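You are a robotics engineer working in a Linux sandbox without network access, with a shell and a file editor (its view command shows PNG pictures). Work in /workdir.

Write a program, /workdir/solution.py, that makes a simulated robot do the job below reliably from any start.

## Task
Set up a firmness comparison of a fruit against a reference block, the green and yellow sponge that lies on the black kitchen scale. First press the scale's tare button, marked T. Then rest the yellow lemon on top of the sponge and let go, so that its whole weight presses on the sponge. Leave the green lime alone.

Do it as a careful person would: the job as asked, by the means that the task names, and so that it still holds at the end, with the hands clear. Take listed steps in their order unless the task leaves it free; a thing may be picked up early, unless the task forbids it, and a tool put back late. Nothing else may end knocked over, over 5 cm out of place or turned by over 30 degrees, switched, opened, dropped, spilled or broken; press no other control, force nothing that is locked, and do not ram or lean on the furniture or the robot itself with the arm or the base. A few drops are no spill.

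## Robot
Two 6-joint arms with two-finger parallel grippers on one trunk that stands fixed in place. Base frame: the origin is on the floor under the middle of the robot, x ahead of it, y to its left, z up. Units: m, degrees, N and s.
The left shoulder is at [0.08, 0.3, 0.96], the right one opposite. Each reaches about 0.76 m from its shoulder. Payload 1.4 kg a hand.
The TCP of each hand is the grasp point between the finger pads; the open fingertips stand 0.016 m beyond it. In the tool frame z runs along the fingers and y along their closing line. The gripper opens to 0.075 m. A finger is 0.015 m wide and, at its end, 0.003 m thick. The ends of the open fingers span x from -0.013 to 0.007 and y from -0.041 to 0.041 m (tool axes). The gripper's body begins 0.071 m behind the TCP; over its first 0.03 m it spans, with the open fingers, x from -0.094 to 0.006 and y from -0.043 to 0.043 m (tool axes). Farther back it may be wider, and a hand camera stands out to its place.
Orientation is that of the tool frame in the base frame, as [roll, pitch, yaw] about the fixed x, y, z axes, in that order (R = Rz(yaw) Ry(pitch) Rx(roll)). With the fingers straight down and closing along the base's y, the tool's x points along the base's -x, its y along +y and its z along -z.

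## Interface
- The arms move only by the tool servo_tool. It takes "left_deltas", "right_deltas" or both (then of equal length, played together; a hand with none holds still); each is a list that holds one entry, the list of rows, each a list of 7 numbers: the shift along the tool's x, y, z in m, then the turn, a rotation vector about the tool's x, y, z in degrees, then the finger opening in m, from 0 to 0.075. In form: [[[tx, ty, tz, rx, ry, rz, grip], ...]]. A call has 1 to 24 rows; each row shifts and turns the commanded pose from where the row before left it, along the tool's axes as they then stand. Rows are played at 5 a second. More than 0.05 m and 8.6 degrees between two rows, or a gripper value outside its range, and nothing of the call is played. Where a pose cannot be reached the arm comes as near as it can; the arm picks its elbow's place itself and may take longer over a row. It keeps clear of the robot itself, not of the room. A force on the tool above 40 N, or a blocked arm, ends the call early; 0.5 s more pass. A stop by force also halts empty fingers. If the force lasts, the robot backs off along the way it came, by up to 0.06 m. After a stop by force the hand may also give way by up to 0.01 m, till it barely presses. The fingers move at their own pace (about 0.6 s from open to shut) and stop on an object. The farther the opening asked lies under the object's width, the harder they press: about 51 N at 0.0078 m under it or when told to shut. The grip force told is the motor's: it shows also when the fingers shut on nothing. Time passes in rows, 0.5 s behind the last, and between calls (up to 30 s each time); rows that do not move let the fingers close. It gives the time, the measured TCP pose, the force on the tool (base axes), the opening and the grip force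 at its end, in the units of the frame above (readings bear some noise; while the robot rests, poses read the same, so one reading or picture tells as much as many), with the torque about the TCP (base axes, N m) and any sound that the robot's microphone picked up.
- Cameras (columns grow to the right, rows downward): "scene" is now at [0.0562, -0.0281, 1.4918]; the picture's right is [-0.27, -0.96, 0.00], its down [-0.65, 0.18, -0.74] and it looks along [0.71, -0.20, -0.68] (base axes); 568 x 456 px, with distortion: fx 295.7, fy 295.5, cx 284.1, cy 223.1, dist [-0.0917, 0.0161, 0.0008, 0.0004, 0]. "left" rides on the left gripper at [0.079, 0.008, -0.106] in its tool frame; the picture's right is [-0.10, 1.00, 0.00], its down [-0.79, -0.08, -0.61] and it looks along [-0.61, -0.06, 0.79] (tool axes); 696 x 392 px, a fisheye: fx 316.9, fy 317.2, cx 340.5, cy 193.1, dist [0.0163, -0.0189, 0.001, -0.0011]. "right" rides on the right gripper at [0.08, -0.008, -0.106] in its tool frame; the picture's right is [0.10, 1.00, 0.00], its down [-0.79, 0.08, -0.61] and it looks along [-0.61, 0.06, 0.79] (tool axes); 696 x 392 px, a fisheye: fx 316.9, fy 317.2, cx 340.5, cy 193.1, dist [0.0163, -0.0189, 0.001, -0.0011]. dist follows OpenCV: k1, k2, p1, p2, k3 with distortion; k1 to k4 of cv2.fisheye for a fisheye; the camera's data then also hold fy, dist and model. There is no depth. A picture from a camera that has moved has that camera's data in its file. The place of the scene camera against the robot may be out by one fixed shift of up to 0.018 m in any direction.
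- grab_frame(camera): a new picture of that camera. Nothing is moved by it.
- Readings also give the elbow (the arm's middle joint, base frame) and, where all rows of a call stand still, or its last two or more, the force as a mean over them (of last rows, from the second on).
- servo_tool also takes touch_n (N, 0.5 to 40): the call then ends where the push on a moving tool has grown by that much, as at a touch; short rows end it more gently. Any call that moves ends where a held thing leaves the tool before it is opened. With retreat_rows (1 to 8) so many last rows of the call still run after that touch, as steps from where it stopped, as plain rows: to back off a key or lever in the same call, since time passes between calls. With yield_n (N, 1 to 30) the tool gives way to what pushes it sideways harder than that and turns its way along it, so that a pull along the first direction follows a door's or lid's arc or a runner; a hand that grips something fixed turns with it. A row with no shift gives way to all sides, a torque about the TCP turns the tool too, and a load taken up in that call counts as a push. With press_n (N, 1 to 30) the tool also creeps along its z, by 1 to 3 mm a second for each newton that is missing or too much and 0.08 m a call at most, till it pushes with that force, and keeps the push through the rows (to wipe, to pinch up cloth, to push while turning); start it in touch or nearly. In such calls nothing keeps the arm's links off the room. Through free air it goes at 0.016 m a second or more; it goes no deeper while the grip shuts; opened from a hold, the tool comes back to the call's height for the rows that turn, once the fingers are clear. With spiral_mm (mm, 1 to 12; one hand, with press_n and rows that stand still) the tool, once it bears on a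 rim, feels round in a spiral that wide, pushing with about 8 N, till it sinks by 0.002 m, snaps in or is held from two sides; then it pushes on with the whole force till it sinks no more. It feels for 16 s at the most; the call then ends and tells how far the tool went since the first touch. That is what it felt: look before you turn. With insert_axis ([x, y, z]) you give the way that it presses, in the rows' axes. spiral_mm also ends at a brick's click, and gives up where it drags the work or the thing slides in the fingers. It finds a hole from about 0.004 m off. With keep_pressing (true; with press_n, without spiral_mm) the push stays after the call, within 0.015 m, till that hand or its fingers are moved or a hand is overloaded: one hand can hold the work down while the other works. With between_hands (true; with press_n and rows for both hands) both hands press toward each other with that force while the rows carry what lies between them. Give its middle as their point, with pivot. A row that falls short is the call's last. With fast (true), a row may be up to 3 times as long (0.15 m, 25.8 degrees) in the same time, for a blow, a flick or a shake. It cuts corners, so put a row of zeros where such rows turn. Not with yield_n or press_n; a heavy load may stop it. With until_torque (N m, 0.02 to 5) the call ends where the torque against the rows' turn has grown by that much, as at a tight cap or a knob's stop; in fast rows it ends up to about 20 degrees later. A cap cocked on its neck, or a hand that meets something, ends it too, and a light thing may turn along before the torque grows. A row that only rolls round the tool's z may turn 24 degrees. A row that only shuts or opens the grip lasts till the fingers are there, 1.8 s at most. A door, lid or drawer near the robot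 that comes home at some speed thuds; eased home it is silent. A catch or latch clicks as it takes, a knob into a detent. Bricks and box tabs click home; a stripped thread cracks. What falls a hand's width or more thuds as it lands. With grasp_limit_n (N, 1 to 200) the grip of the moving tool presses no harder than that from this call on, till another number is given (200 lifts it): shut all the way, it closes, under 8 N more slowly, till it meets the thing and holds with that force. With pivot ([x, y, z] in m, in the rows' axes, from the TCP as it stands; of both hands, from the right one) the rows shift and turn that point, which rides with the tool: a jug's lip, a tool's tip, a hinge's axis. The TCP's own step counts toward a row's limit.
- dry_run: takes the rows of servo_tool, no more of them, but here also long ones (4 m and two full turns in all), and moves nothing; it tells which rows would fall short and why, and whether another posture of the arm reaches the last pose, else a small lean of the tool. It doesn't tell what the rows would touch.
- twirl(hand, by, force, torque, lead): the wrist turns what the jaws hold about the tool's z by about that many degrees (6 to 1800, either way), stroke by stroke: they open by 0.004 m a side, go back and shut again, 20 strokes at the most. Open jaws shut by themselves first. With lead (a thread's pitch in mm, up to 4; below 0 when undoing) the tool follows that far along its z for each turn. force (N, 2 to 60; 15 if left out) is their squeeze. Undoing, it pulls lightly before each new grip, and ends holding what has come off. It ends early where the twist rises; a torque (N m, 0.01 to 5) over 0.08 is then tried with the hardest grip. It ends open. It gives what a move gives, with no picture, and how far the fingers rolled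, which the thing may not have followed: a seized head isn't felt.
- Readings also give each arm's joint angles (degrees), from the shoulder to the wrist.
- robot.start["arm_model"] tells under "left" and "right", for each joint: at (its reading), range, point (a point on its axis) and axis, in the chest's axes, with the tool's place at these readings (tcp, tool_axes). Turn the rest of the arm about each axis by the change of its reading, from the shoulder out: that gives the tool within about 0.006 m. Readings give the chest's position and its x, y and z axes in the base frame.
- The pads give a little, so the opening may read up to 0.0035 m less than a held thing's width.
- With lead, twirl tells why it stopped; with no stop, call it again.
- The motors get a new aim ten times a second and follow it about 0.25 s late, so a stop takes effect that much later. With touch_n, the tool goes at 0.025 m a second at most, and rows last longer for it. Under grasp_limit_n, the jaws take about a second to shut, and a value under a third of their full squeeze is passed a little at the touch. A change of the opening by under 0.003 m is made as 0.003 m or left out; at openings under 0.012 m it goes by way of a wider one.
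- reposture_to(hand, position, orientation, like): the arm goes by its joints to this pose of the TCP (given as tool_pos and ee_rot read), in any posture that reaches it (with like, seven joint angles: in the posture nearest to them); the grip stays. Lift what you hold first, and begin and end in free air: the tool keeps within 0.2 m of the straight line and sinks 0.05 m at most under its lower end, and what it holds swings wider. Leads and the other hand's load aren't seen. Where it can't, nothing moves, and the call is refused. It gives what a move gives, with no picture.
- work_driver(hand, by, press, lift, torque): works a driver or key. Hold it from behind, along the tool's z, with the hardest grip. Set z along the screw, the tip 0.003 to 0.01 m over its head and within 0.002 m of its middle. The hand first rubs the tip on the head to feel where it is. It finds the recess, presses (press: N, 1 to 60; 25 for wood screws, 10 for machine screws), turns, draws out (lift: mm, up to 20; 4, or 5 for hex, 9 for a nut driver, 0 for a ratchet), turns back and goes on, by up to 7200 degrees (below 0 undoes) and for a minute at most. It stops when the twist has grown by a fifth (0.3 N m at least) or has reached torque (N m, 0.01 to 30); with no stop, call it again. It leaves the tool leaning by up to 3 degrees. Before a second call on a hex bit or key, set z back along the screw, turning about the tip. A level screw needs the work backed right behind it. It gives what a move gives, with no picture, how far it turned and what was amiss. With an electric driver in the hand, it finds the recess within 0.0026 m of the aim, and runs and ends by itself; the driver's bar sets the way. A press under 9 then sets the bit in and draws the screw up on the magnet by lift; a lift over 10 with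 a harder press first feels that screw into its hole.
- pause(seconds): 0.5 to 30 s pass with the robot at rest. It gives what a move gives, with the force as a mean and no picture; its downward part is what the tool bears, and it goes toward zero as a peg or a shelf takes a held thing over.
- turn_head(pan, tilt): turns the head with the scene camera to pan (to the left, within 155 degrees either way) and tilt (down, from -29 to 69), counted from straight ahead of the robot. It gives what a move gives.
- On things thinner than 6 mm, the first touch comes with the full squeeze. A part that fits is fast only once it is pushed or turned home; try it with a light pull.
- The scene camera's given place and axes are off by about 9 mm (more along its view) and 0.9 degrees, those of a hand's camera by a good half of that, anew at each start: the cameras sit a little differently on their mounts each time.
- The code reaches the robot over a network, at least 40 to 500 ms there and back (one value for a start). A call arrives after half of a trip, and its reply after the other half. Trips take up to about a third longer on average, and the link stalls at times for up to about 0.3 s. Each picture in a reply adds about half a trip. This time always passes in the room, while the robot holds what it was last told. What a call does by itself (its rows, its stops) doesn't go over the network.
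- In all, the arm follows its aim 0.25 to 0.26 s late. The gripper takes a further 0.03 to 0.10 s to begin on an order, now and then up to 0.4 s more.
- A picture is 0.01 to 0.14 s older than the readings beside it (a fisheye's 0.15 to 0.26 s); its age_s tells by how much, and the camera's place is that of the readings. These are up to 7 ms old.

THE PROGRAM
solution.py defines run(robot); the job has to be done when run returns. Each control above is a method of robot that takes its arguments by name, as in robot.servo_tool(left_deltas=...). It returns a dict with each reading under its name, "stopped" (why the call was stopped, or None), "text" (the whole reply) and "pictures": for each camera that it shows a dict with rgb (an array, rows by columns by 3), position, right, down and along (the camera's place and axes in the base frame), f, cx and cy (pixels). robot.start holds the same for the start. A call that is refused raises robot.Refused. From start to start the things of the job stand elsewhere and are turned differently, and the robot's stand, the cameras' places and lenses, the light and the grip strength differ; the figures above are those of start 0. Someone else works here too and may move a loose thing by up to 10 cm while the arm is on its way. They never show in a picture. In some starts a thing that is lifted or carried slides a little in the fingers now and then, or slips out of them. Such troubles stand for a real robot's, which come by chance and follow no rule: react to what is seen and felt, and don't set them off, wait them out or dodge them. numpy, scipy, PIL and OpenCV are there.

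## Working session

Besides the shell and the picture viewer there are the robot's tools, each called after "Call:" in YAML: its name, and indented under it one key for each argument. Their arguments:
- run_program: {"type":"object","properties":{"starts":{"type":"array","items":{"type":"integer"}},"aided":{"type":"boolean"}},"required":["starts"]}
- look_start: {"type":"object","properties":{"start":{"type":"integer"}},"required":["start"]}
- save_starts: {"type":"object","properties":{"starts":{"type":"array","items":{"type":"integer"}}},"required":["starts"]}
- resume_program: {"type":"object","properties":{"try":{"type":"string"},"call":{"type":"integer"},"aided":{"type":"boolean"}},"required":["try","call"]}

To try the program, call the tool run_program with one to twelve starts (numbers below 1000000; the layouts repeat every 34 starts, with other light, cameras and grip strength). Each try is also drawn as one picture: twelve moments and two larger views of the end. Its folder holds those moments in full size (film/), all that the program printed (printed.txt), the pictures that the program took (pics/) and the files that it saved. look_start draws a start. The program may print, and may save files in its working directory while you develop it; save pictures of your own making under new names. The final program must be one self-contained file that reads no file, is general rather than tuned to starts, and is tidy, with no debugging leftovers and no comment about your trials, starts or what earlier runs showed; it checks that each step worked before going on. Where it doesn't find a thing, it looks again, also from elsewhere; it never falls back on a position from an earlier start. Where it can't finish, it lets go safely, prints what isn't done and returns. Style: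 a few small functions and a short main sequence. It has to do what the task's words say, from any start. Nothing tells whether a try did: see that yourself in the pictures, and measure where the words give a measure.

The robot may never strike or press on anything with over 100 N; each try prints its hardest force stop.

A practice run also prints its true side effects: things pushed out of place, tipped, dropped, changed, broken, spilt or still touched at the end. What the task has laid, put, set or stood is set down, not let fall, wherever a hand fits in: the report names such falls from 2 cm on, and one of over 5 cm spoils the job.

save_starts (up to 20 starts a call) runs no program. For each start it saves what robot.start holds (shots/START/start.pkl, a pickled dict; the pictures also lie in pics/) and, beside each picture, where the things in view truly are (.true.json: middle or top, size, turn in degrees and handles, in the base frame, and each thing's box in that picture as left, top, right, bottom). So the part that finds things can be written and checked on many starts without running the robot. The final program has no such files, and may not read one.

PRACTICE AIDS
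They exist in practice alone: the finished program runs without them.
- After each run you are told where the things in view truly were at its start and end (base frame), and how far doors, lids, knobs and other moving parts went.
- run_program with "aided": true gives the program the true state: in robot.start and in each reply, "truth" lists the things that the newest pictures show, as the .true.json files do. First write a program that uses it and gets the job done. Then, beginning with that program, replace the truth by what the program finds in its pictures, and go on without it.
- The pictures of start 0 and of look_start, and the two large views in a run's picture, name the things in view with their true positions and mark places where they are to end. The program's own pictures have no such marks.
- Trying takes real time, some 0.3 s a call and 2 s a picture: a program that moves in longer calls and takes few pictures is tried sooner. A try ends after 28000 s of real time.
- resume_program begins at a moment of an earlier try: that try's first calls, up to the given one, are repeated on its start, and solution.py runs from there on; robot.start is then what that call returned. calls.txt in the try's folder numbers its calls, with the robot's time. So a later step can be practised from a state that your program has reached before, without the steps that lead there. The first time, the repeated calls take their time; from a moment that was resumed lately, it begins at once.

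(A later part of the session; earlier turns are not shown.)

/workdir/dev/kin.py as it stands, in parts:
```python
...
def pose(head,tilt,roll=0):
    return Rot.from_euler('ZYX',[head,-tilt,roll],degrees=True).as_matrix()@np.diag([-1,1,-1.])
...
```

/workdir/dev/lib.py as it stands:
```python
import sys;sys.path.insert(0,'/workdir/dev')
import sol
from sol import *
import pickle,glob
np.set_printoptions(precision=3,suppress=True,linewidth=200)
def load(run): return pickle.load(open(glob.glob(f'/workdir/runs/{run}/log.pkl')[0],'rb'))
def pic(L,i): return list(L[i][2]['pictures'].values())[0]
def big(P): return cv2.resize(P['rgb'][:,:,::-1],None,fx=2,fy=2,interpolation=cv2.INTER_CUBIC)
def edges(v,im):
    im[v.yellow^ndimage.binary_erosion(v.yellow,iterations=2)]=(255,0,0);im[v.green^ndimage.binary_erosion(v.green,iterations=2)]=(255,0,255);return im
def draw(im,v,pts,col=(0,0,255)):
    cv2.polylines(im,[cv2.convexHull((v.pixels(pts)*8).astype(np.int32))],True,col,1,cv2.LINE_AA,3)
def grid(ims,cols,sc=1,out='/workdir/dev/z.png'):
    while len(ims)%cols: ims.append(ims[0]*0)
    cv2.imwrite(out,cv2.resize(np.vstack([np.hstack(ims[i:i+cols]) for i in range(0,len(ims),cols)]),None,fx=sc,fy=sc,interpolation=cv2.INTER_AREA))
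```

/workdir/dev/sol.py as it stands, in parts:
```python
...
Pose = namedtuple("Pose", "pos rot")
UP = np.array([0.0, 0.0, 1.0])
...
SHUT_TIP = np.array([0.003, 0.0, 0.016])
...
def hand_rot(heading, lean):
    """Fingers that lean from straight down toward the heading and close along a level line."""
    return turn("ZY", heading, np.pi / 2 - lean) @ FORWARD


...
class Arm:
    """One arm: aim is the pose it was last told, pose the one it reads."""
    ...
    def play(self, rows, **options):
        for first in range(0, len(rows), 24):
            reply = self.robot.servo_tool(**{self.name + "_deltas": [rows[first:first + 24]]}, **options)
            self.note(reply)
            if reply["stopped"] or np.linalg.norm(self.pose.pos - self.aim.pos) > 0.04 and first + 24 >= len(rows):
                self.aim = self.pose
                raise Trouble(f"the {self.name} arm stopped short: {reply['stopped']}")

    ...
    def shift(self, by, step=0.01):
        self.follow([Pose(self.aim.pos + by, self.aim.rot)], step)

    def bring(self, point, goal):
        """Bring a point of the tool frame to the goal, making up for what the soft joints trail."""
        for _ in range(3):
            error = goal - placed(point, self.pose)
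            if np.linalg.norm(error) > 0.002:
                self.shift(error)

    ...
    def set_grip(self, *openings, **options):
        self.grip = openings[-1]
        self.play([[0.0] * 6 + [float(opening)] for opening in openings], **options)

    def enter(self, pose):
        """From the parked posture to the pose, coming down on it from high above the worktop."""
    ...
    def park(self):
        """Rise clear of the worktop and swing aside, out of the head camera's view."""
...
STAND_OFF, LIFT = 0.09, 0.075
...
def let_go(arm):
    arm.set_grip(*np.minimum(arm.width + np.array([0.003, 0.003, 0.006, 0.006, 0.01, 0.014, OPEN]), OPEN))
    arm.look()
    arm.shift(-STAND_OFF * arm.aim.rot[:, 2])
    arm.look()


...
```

View /workdir/dev/z.png

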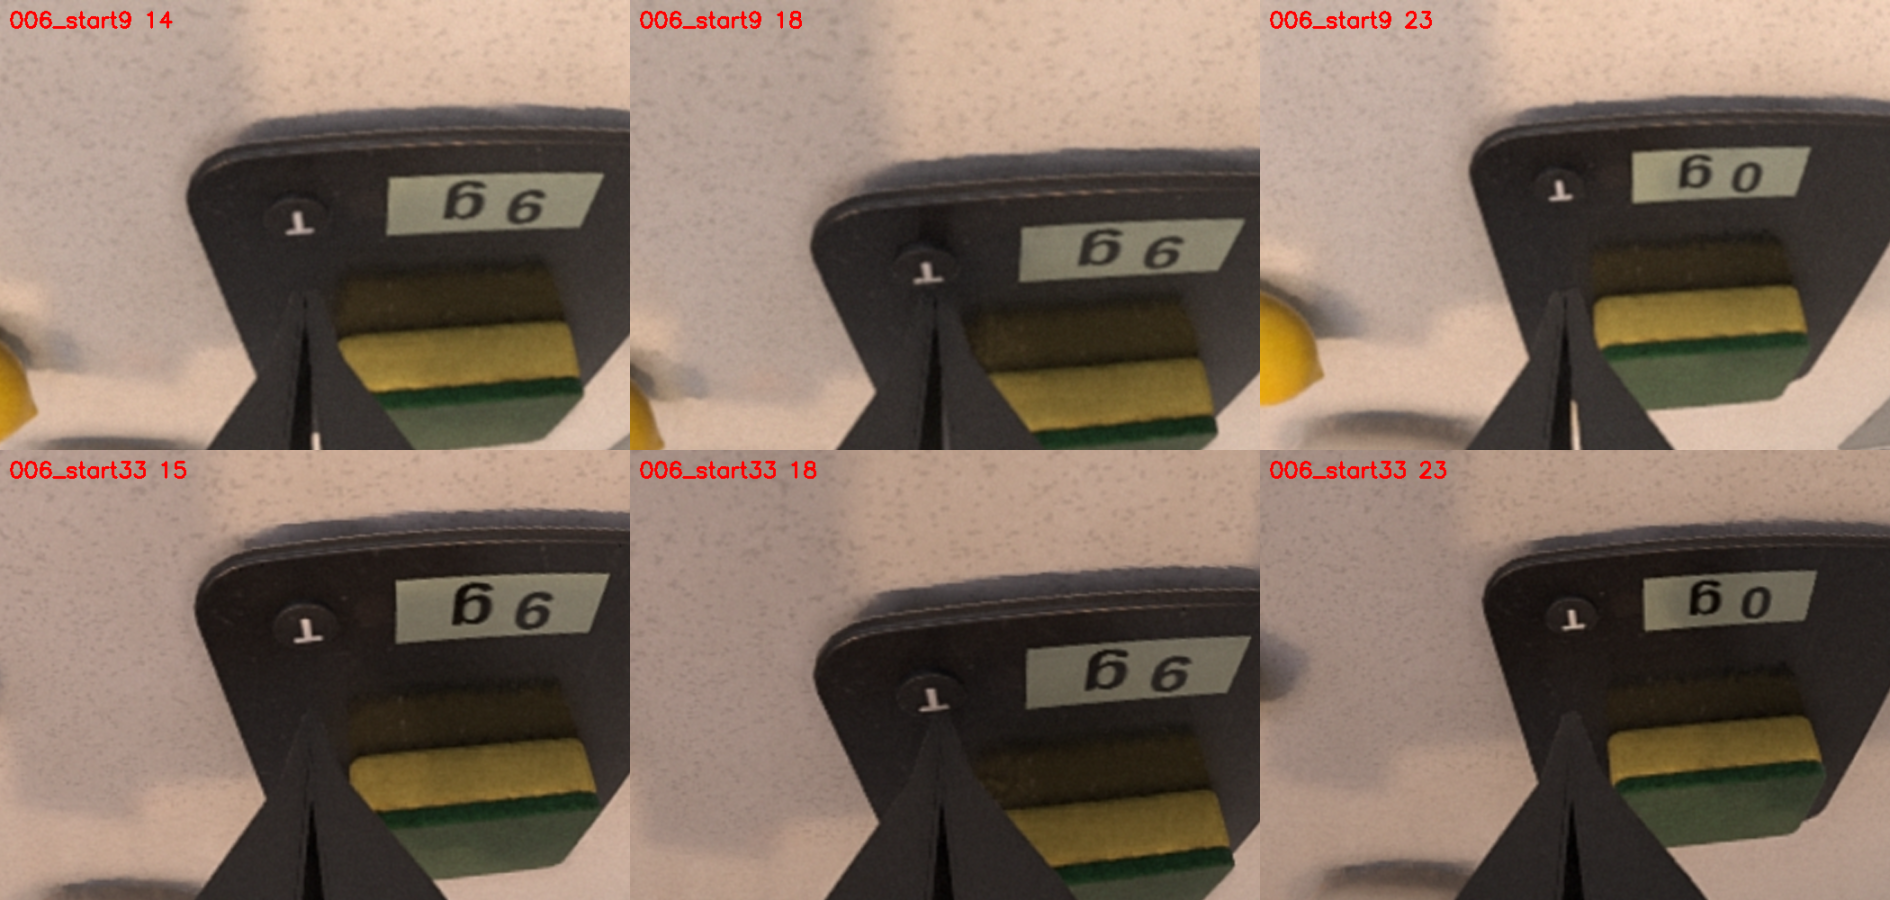

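```bash
cd /workdir && cat > dev/exp1.py <<'E'

def run(robot):
    arm = Arm(robot, "left", 1)
    def snap(tag, cam="scene"):
        P = robot.grab_frame(camera=cam)["pictures"][cam]
        cv2.imwrite(f"x_{tag}.png", P["rgb"][:, :, ::-1])
    snap("0")
    robot.pause(seconds=10); snap("1")
    rot = hand_rot(0.0, np.radians(26))
    spot = np.array([0.52, 0.15, 0.927])
    arm.lens_shift = np.array([3.7, 0.5, -1.1]) / 1000
    arm.enter(Pose(spot + 0.06 * UP - rot @ SHUT_TIP, rot))
    arm.set_grip(0.0, grasp_limit_n=14)
    arm.bring(SHUT_TIP, spot + 0.012 * UP)
    snap("2", "left")
    for i in range(6):
        arm.shift(-0.005 * UP, step=0.002)
        print(i, arm.pose.pos, arm.pose.pos - arm.aim.pos, arm.heard)
        snap(f"3{i}", "left")
    arm.shift(0.06 * UP)
    snap("4", "left")
    robot.pause(seconds=3); snap("5", "left")
E
cat dev/sol.py dev/exp1.py > solution.py
```

```text
(no output)
```

Call:
resume_program:
  try: "006_start9"
  call: 102
  aided: true

```text
start 9: the program ran to its end; ended at 266 s after 27 calls; force stops 0; side effects: none; picture: runs/007_start9/film.png
truly, at the start (base frame, m): kitchen scale tare button middle [0.481, 0.141, 0.929], slid to -0.0 (shut 0.0, open 0.002); lemon middle [0.554, -0.025, 0.938]; sponge middle [0.585, 0.196, 0.944]; lime middle [0.457, 0.356, 0.933]; measuring jug middle [0.46, -0.365, 0.982], turned -90.0 degrees; kitchen scale middle [0.567, 0.196, 0.919], turned -90.0 degrees; kettle switch middle [0.599, -0.553, 0.948], turned to 0.0 degrees (shut 0.0, open 14.0); top sink run drawer middle [0.574, 0.055, 0.787], slid to 0.0 (shut 0.0, open 0.475); kettle lid middle [0.673, -0.471, 1.125], turned to -0.0 degrees (shut 0.0, open 82.0); kettle middle [0.682,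 -0.498, 1.024], turned -70.0 degrees
truly, at the end (base frame, m): kitchen scale tare button middle [0.481, 0.141, 0.929], slid to -0.0 (shut 0.0, open 0.002); lemon middle [0.588, 0.197, 0.987]; sponge middle [0.585, 0.196, 0.944]; kitchen scale middle [0.567, 0.196, 0.919], turned -90.0 degrees; lime middle [0.457, 0.356, 0.933]; top sink run drawer middle [0.574, 0.055, 0.787], slid to 0.0 (shut 0.0, open 0.475); orange middle [0.761, -0.016, 0.953]; measuring jug middle [0.46, -0.365, 0.982], turned -90.0 degrees; white fruit bowl middle [0.807, -0.034, 0.934], turned -90.0 degrees; orange middle [0.806, -0.08, 0.953]; second sink run drawer middle [0.574, 0.055, 0.641], slid to 0.0 (shut 0.0, open 0.475); orange middle [0.855, -0.018, 0.953]; kettle switch middle [0.599, -0.553, 0.948], turned to 0.0 degrees (shut 0.0, open 14.0); kettle lid middle [0.673, -0.471, 1.125], turned to -0.0 degrees (shut 0.0, open 82.0)
truly, parts that move: kitchen scale tare button slides from 0 (shut) to 2 (open) mm: -0 at the start, -0 to 2 on the way, -0 at the end; kettle switch turns from 0 (shut) to 14 (open) degrees: 0 at the start, 0 to 0 on the way, 0 at the end; top sink run drawer slides from 0 (shut) to 475 (open) mm: 0 at the start, 0 to 0 on the way, 0 at the end; kettle lid turns from 0 (shut) to 82 (open) degrees: -0 at the start, -0 to -0 on the way, -0 at the end; second sink run drawer slides from 0 (shut) to 475 (open) mm: 0 at the start, 0 to 0 on the way, 0 at the end; third sink run drawer slides from 0 (shut) to 475 (open) mm: 0 at the start, 0 to 0 on the way, 0 at the end
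0 [0.5175 0.1502 0.9582] [ 0.00029364  0.00248883 -0.00183612] None
1 [0.5173 0.1495 0.9531] [ 9.36400516e-05  1.78882722e-03 -1.93611971e-03] None
2 [0.5175 0.1492 0.9491] [ 0.00029364  0.00148883 -0.00093612] None
3 [0.5178 0.1491 0.9458] [0.00059364 0.00138883 0.00076388] None
4 [0.5178 0.1492 0.9457] [0.00059364 0.00148883 0.00566388] None
5 [0.5177 0.1493 0.9454] [0.00049364 0.00158883 0.01036388] None
```

```bash
cd /workdir/dev && ls ../runs/007_start9 && cat > t24.py <<'E'
from lib import *
ims=[]
for t in ['0','1','2','30','32','33','34','35','4','5']:
    im=cv2.imread(f'../runs/007_start9/x_{t}.png')
    im=cv2.resize(im[150:290,90:270],(600,400),interpolation=cv2.INTER_CUBIC) if t in '01' else cv2.resize(im[0:260,170:560],(600,400),interpolation=cv2.INTER_CUBIC)
    cv2.putText(im,t,(10,30),0,0.8,(0,0,255),2); ims.append(im)
grid(ims,4,0.75)
E
python t24.py
```

```text
calls.txt
film
film.png
pics
printed.txt
solution.py
x_0.png
x_1.png
x_2.png
x_30.png
x_31.png
x_32.png
x_33.png
x_34.png
x_35.png
x_4.png
x_5.png
```

View /workdir/dev/z.png

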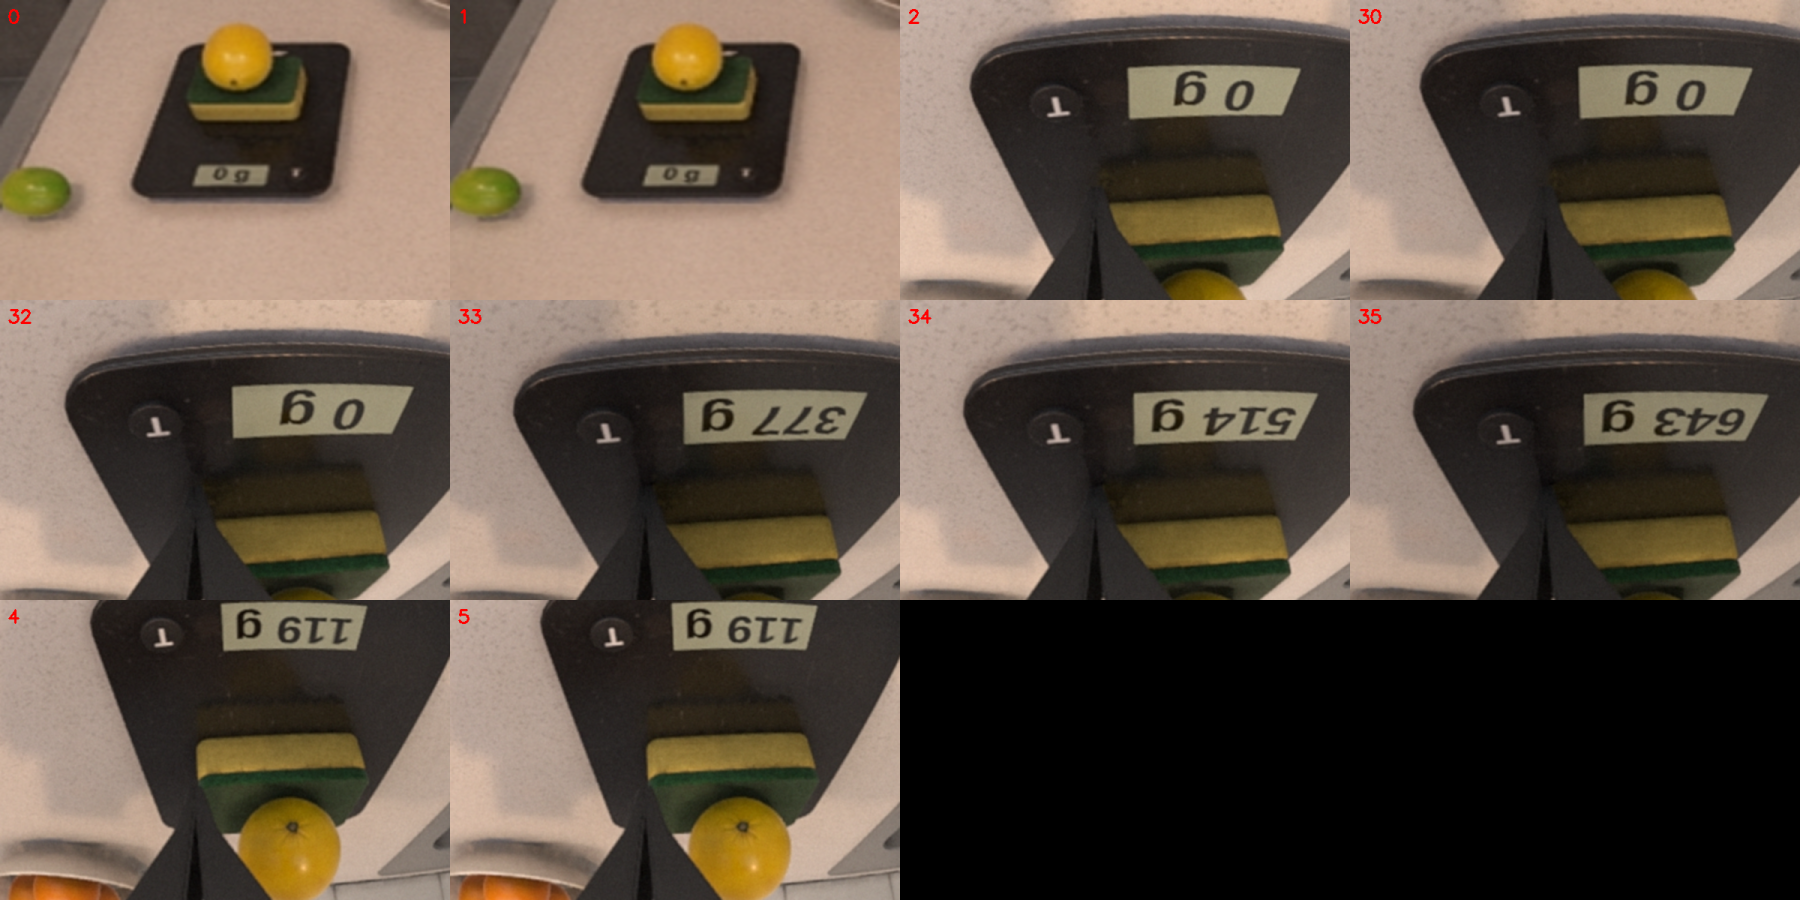

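```bash
cd /workdir && cat > dev/exp2.py <<'E'

def run(robot):
    arm = Arm(robot, "left", 1)
    arm.grip = 0.0
    def snap(tag, cam="scene"):
        P = robot.grab_frame(camera=cam)["pictures"][cam]
        cv2.imwrite(f"x_{tag}.png", P["rgb"][:, :, ::-1])
    print(arm.pose.pos)
    arm.play([[0.0] * 7] * 10, press_n=2, insert_axis=(-UP @ arm.aim.rot).tolist())
    print(arm.pose.pos)
    snap("0"); snap("0h", "left")
    arm.aim = arm.pose
    let_go(arm)
    snap("1")
    arm.park()
    snap("2")
E
cat dev/sol.py dev/exp2.py > solution.py
```

```text
(no output)
```

Call:
resume_program:
  try: "006_start9"
  call: 95
  aided: true

```text
start 9: the program ran to its end; ended at 218 s after 11 calls; force stops 0; side effects: none; picture: runs/008_start9/film.png
truly, at the start (base frame, m): kitchen scale tare button middle [0.481, 0.141, 0.929], slid to -0.0 (shut 0.0, open 0.002); lemon middle [0.554, -0.025, 0.938]; sponge middle [0.585, 0.196, 0.944]; lime middle [0.457, 0.356, 0.933]; measuring jug middle [0.46, -0.365, 0.982], turned -90.0 degrees; kitchen scale middle [0.567, 0.196, 0.919], turned -90.0 degrees; kettle switch middle [0.599, -0.553, 0.948], turned to 0.0 degrees (shut 0.0, open 14.0); top sink run drawer middle [0.574, 0.055, 0.787], slid to 0.0 (shut 0.0, open 0.475); kettle lid middle [0.673, -0.471, 1.125], turned to -0.0 degrees (shut 0.0, open 82.0); kettle middle [0.682, -0.498, 1.024], turned -70.0 degrees
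truly, at the end (base frame, m): kitchen scale tare button middle [0.481, 0.141, 0.929], slid to -0.0 (shut 0.0, open 0.002); lemon middle [0.589, 0.196, 0.987]; sponge middle [0.586, 0.196, 0.944]; measuring jug middle [0.46, -0.365, 0.982], turned -90.0 degrees; lime middle [0.457, 0.356, 0.933]; kettle switch middle [0.599, -0.553, 0.948], turned to 0.0 degrees (shut 0.0, open 14.0); kettle lid middle [0.673, -0.471, 1.125], turned to -0.0 degrees (shut 0.0, open 82.0)
truly, parts that move: kitchen scale tare button slides from 0 (shut) to 2 (open) mm: -0 at the start, -0 to 2 on the way, -0 at the end; kettle switch turns from 0 (shut) to 14 (open) degrees: 0 at the start, 0 to 0 on the way, 0 at the end; top sink run drawer slides from 0 (shut) to 475 (open) mm: 0 at the start, 0 to 0 on the way, 0 at the end; kettle lid turns from 0 (shut) to 82 (open) degrees: -0 at the start, -0 to -0 on the way, -0 at the end; second sink run drawer slides from 0 (shut) to 475 (open) mm: 0 at the start, 0 to 0 on the way, 0 at the end; third sink run drawer slides from 0 (shut) to 475 (open) mm: 0 at the start, 0 to 0 on the way, 0 at the end
[0.5925 0.1974 0.9843]
[0.5969 0.1963 0.9795]
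```

```bash
cd /workdir && cat > dev/exp3.py <<'E'

def run(robot):
    arm = Arm(robot, "left", 1)
    arm.grip = 0.0
    def snap(tag, cam="scene"):
        P = robot.grab_frame(camera=cam)["pictures"][cam]
        cv2.imwrite(f"x_{tag}.png", P["rgb"][:, :, ::-1])
    for _ in range(4):
        robot.pause(seconds=30)
    arm.shift(np.array([0.0, -0.002, -0.0066]))
    print(arm.pose.pos)
    snap("0"); snap("0h", "left")
    let_go(arm)
    snap("1")
    arm.park()
    snap("2")
E
cat dev/sol.py dev/exp3.py > solution.py
```

```text
(no output)
```

Call:
resume_program:
  try: "006_start33"
  call: 53
  aided: true

```text
start 33: the program ran to its end; ended at 256 s after 15 calls; force stops 0; side effects: none; picture: runs/009_start33/film.png
truly, at the start (base frame, m): kitchen scale tare button middle [0.441, 0.11, 0.929], slid to -0.0 (shut 0.0, open 0.002); lemon middle [0.443, -0.062, 0.938]; sponge middle [0.545, 0.165, 0.944]; lime middle [0.417, 0.325, 0.933]; measuring jug middle [0.46, -0.315, 0.982], turned -90.0 degrees; kitchen scale middle [0.527, 0.165, 0.919], turned -90.0 degrees; kettle switch middle [0.599, -0.503, 0.948], turned to 0.0 degrees (shut 0.0, open 14.0); top sink run drawer middle [0.574, 0.105, 0.787], slid to 0.0 (shut 0.0, open 0.475); kettle middle [0.682, -0.448, 1.024], turned -70.0 degrees; kettle lid middle [0.673, -0.421, 1.125], turned to -0.0 degrees (shut 0.0, open 82.0); kettle base middle [0.671, -0.418, 0.921], turned -70.0 degrees
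truly, at the end (base frame, m): kitchen scale tare button middle [0.441, 0.11, 0.929], slid to -0.0 (shut 0.0, open 0.002); lemon middle [0.545, 0.168, 0.986]; sponge middle [0.545, 0.165, 0.944]; lime middle [0.417, 0.325, 0.933]; measuring jug middle [0.46, -0.315, 0.982], turned -90.0 degrees; kettle switch middle [0.599, -0.503, 0.948], turned to 0.0 degrees (shut 0.0, open 14.0); kettle lid middle [0.673, -0.421, 1.125], turned to -0.0 degrees (shut 0.0, open 82.0)
truly, parts that move: kitchen scale tare button slides from 0 (shut) to 2 (open) mm: -0 at the start, -0 to 1 on the way, -0 at the end; kettle switch turns from 0 (shut) to 14 (open) degrees: 0 at the start, 0 to 0 on the way, 0 at the end; top sink run drawer slides from 0 (shut) to 475 (open) mm: 0 at the start, 0 to 0 on the way, 0 at the end; kettle lid turns from 0 (shut) to 82 (open) degrees: -0 at the start, -0 to -0 on the way, -0 at the end; second sink run drawer slides from 0 (shut) to 475 (open) mm: 0 at the start, 0 to 0 on the way, 0 at the end
[0.5524 0.1635 0.991 ]
```

```bash
cd /workdir/dev && cat > t24.py <<'E'
from lib import *
ims=[]
for r in ('008_start9','009_start33'):
  for t in ['0','1','2']:
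    im=cv2.imread(f'../runs/{r}/x_{t}.png')
    im=cv2.resize(im[150:310,90:310],(600,400),interpolation=cv2.INTER_CUBIC)
    cv2.putText(im,r+' '+t,(10,30),0,0.8,(0,0,255),2); ims.append(im)
grid(ims,3,0.75)
E
python t24.py
```

```text
(no output)
```

View /workdir/dev/z.png

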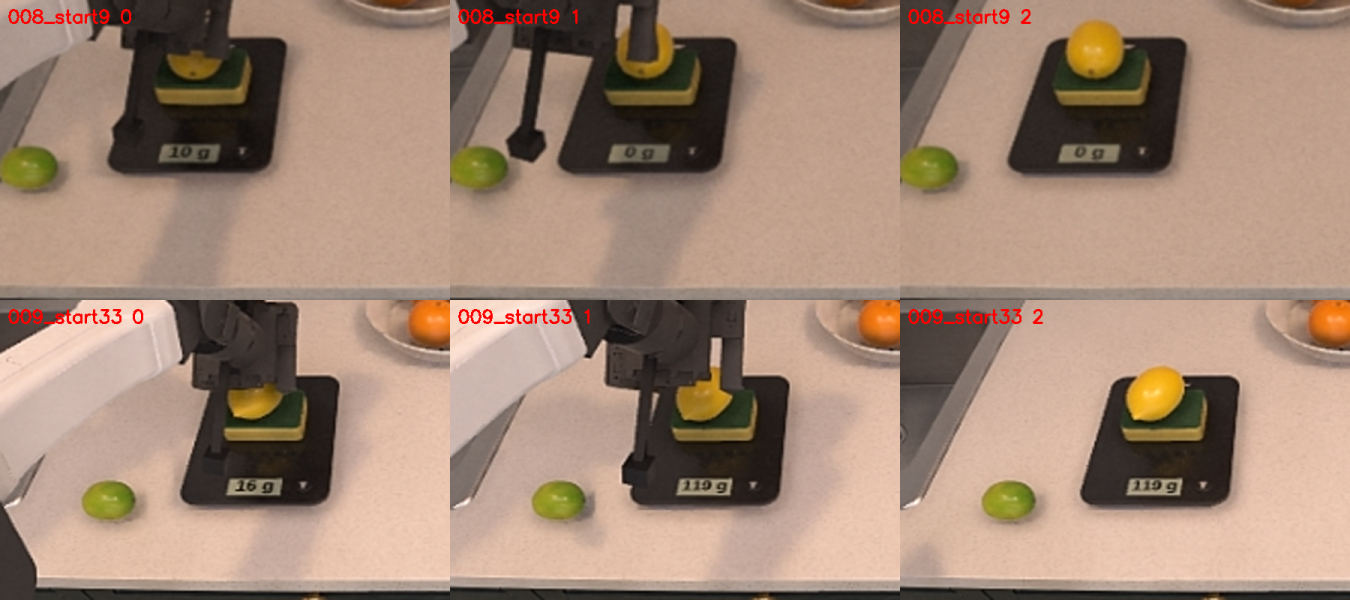

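```bash
cd /workdir && cat > dev/exp2.py <<'E'

def run(robot):
    arm = Arm(robot, "left", 1)
    arm.grip = 0.0
    n = [0]
    def snap(tag, cam="scene"):
        P = robot.grab_frame(camera=cam)["pictures"][cam]
        cv2.imwrite(f"x_{n[0]:02d}_{tag}.png", P["rgb"][:, :, ::-1]); n[0] += 1
        print(tag, arm.pose.pos, arm.pose.pos - arm.aim.pos, arm.width)
    snap("start")
    for i in range(4):
        arm.shift(-0.004 * UP, step=0.002); snap("down")
    robot.pause(seconds=3); snap("wait")
    for i in range(2):
        arm.shift(0.006 * UP, step=0.002); snap("up")
    arm.set_grip(0.06, 0.06); snap("open60")
    snap("open60")
    arm.set_grip(0.075); snap("open75")
    robot.pause(seconds=3); snap("wait")
    arm.shift(-STAND_OFF * arm.aim.rot[:, 2]); snap("back")
    robot.pause(seconds=3); snap("wait")
    arm.park()
    snap("parked")
E
cat dev/sol.py dev/exp2.py > solution.py
```

```text
(no output)
```

Call:
resume_program:
  try: "006_start9"
  call: 95
  aided: true

```text
start 9: the program ran to its end; ended at 243 s after 29 calls; force stops 0; side effects: none; picture: runs/010_start9/film.png
truly, at the start (base frame, m): kitchen scale tare button middle [0.481, 0.141, 0.929], slid to -0.0 (shut 0.0, open 0.002); lemon middle [0.554, -0.025, 0.938]; sponge middle [0.585, 0.196, 0.944]; lime middle [0.457, 0.356, 0.933]; measuring jug middle [0.46, -0.365, 0.982], turned -90.0 degrees; kitchen scale middle [0.567, 0.196, 0.919], turned -90.0 degrees; kettle switch middle [0.599, -0.553, 0.948], turned to 0.0 degrees (shut 0.0, open 14.0); top sink run drawer middle [0.574, 0.055, 0.787], slid to 0.0 (shut 0.0, open 0.475); kettle lid middle [0.673, -0.471, 1.125], turned to -0.0 degrees (shut 0.0, open 82.0); kettle middle [0.682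, -0.498, 1.024], turned -70.0 degrees
truly, at the end (base frame, m): kitchen scale tare button middle [0.481, 0.141, 0.929], slid to -0.0 (shut 0.0, open 0.002); lemon middle [0.589, 0.197, 0.987]; sponge middle [0.586, 0.196, 0.944]; measuring jug middle [0.46, -0.365, 0.982], turned -90.0 degrees; lime middle [0.457, 0.356, 0.933]; kettle switch middle [0.599, -0.553, 0.948], turned to 0.0 degrees (shut 0.0, open 14.0); kettle lid middle [0.673, -0.471, 1.125], turned to -0.0 degrees (shut 0.0, open 82.0)
truly, parts that move: kitchen scale tare button slides from 0 (shut) to 2 (open) mm: -0 at the start, -0 to -0 on the way, -0 at the end; kettle switch turns from 0 (shut) to 14 (open) degrees: 0 at the start, 0 to 0 on the way, 0 at the end; top sink run drawer slides from 0 (shut) to 475 (open) mm: 0 at the start, 0 to 0 on the way, 0 at the end; kettle lid turns from 0 (shut) to 82 (open) degrees: -0 at the start, -0 to -0 on the way, -0 at the end; second sink run drawer slides from 0 (shut) to 475 (open) mm: 0 at the start, 0 to 0 on the way, 0 at the end
start [0.5924 0.1976 0.9845] [0. 0. 0.] 0.0555
down [0.5936 0.1969 0.9831] [ 0.0012 -0.0007  0.0026] 0.0555
down [0.5949 0.1969 0.9813] [ 0.0025 -0.0007  0.0048] 0.0555
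down [0.5964 0.1966 0.9802] [ 0.004  -0.001   0.0077] 0.0555
down [0.5981 0.1963 0.9792] [ 0.0057 -0.0013  0.0107] 0.0555
wait [0.5981 0.1963 0.9792] [ 0.0057 -0.0013  0.0107] 0.0555
up [0.5976 0.1963 0.9796] [ 0.0052 -0.0013  0.0051] 0.0555
up [0.5949 0.1968 0.9816] [ 0.0025 -0.0008  0.0011] 0.0555
open60 [0.5949 0.1963 0.9827] [ 0.0025 -0.0013  0.0022] 0.0596
open60 [0.5949 0.1963 0.9827] [ 0.0025 -0.0013  0.0022] 0.0596
open75 [0.5949 0.1958 0.9829] [ 0.0025 -0.0018  0.0024] 0.0747
wait [0.5949 0.1958 0.9829] [ 0.0025 -0.0018  0.0024] 0.0747
back [0.5364 0.2082 1.0452] [6.52638826e-03 6.30570293e-06 8.39022777e-04] 0.0747
wait [0.5364 0.2082 1.0452] [6.52638826e-03 6.30570293e-06 8.39022777e-04] 0.0747
parked [0.244  0.4835 1.1563] [ 0.00152127  0.00102127 -0.00392725] 0.0747
```

```bash
cd /workdir/dev && cat > t25.py <<'E'
from lib import *
import os
r=sorted(glob.glob('../runs/'+sys.argv[1]))[-1]
ims=[]
for f in sorted(glob.glob(r+'/x_*.png')):
    im=cv2.imread(f)
    im=cv2.resize(im[150:270,110:260],(450,360),interpolation=cv2.INTER_CUBIC) if im.shape[1]==568 else cv2.resize(im[0:312,150:540],(450,360),interpolation=cv2.INTER_CUBIC)
    cv2.putText(im,os.path.basename(f)[2:-4],(10,30),0,0.8,(0,0,255),2); ims.append(im)
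grid(ims,5,0.7)
E
python t25.py '010*'
```

```text
(no output)
```

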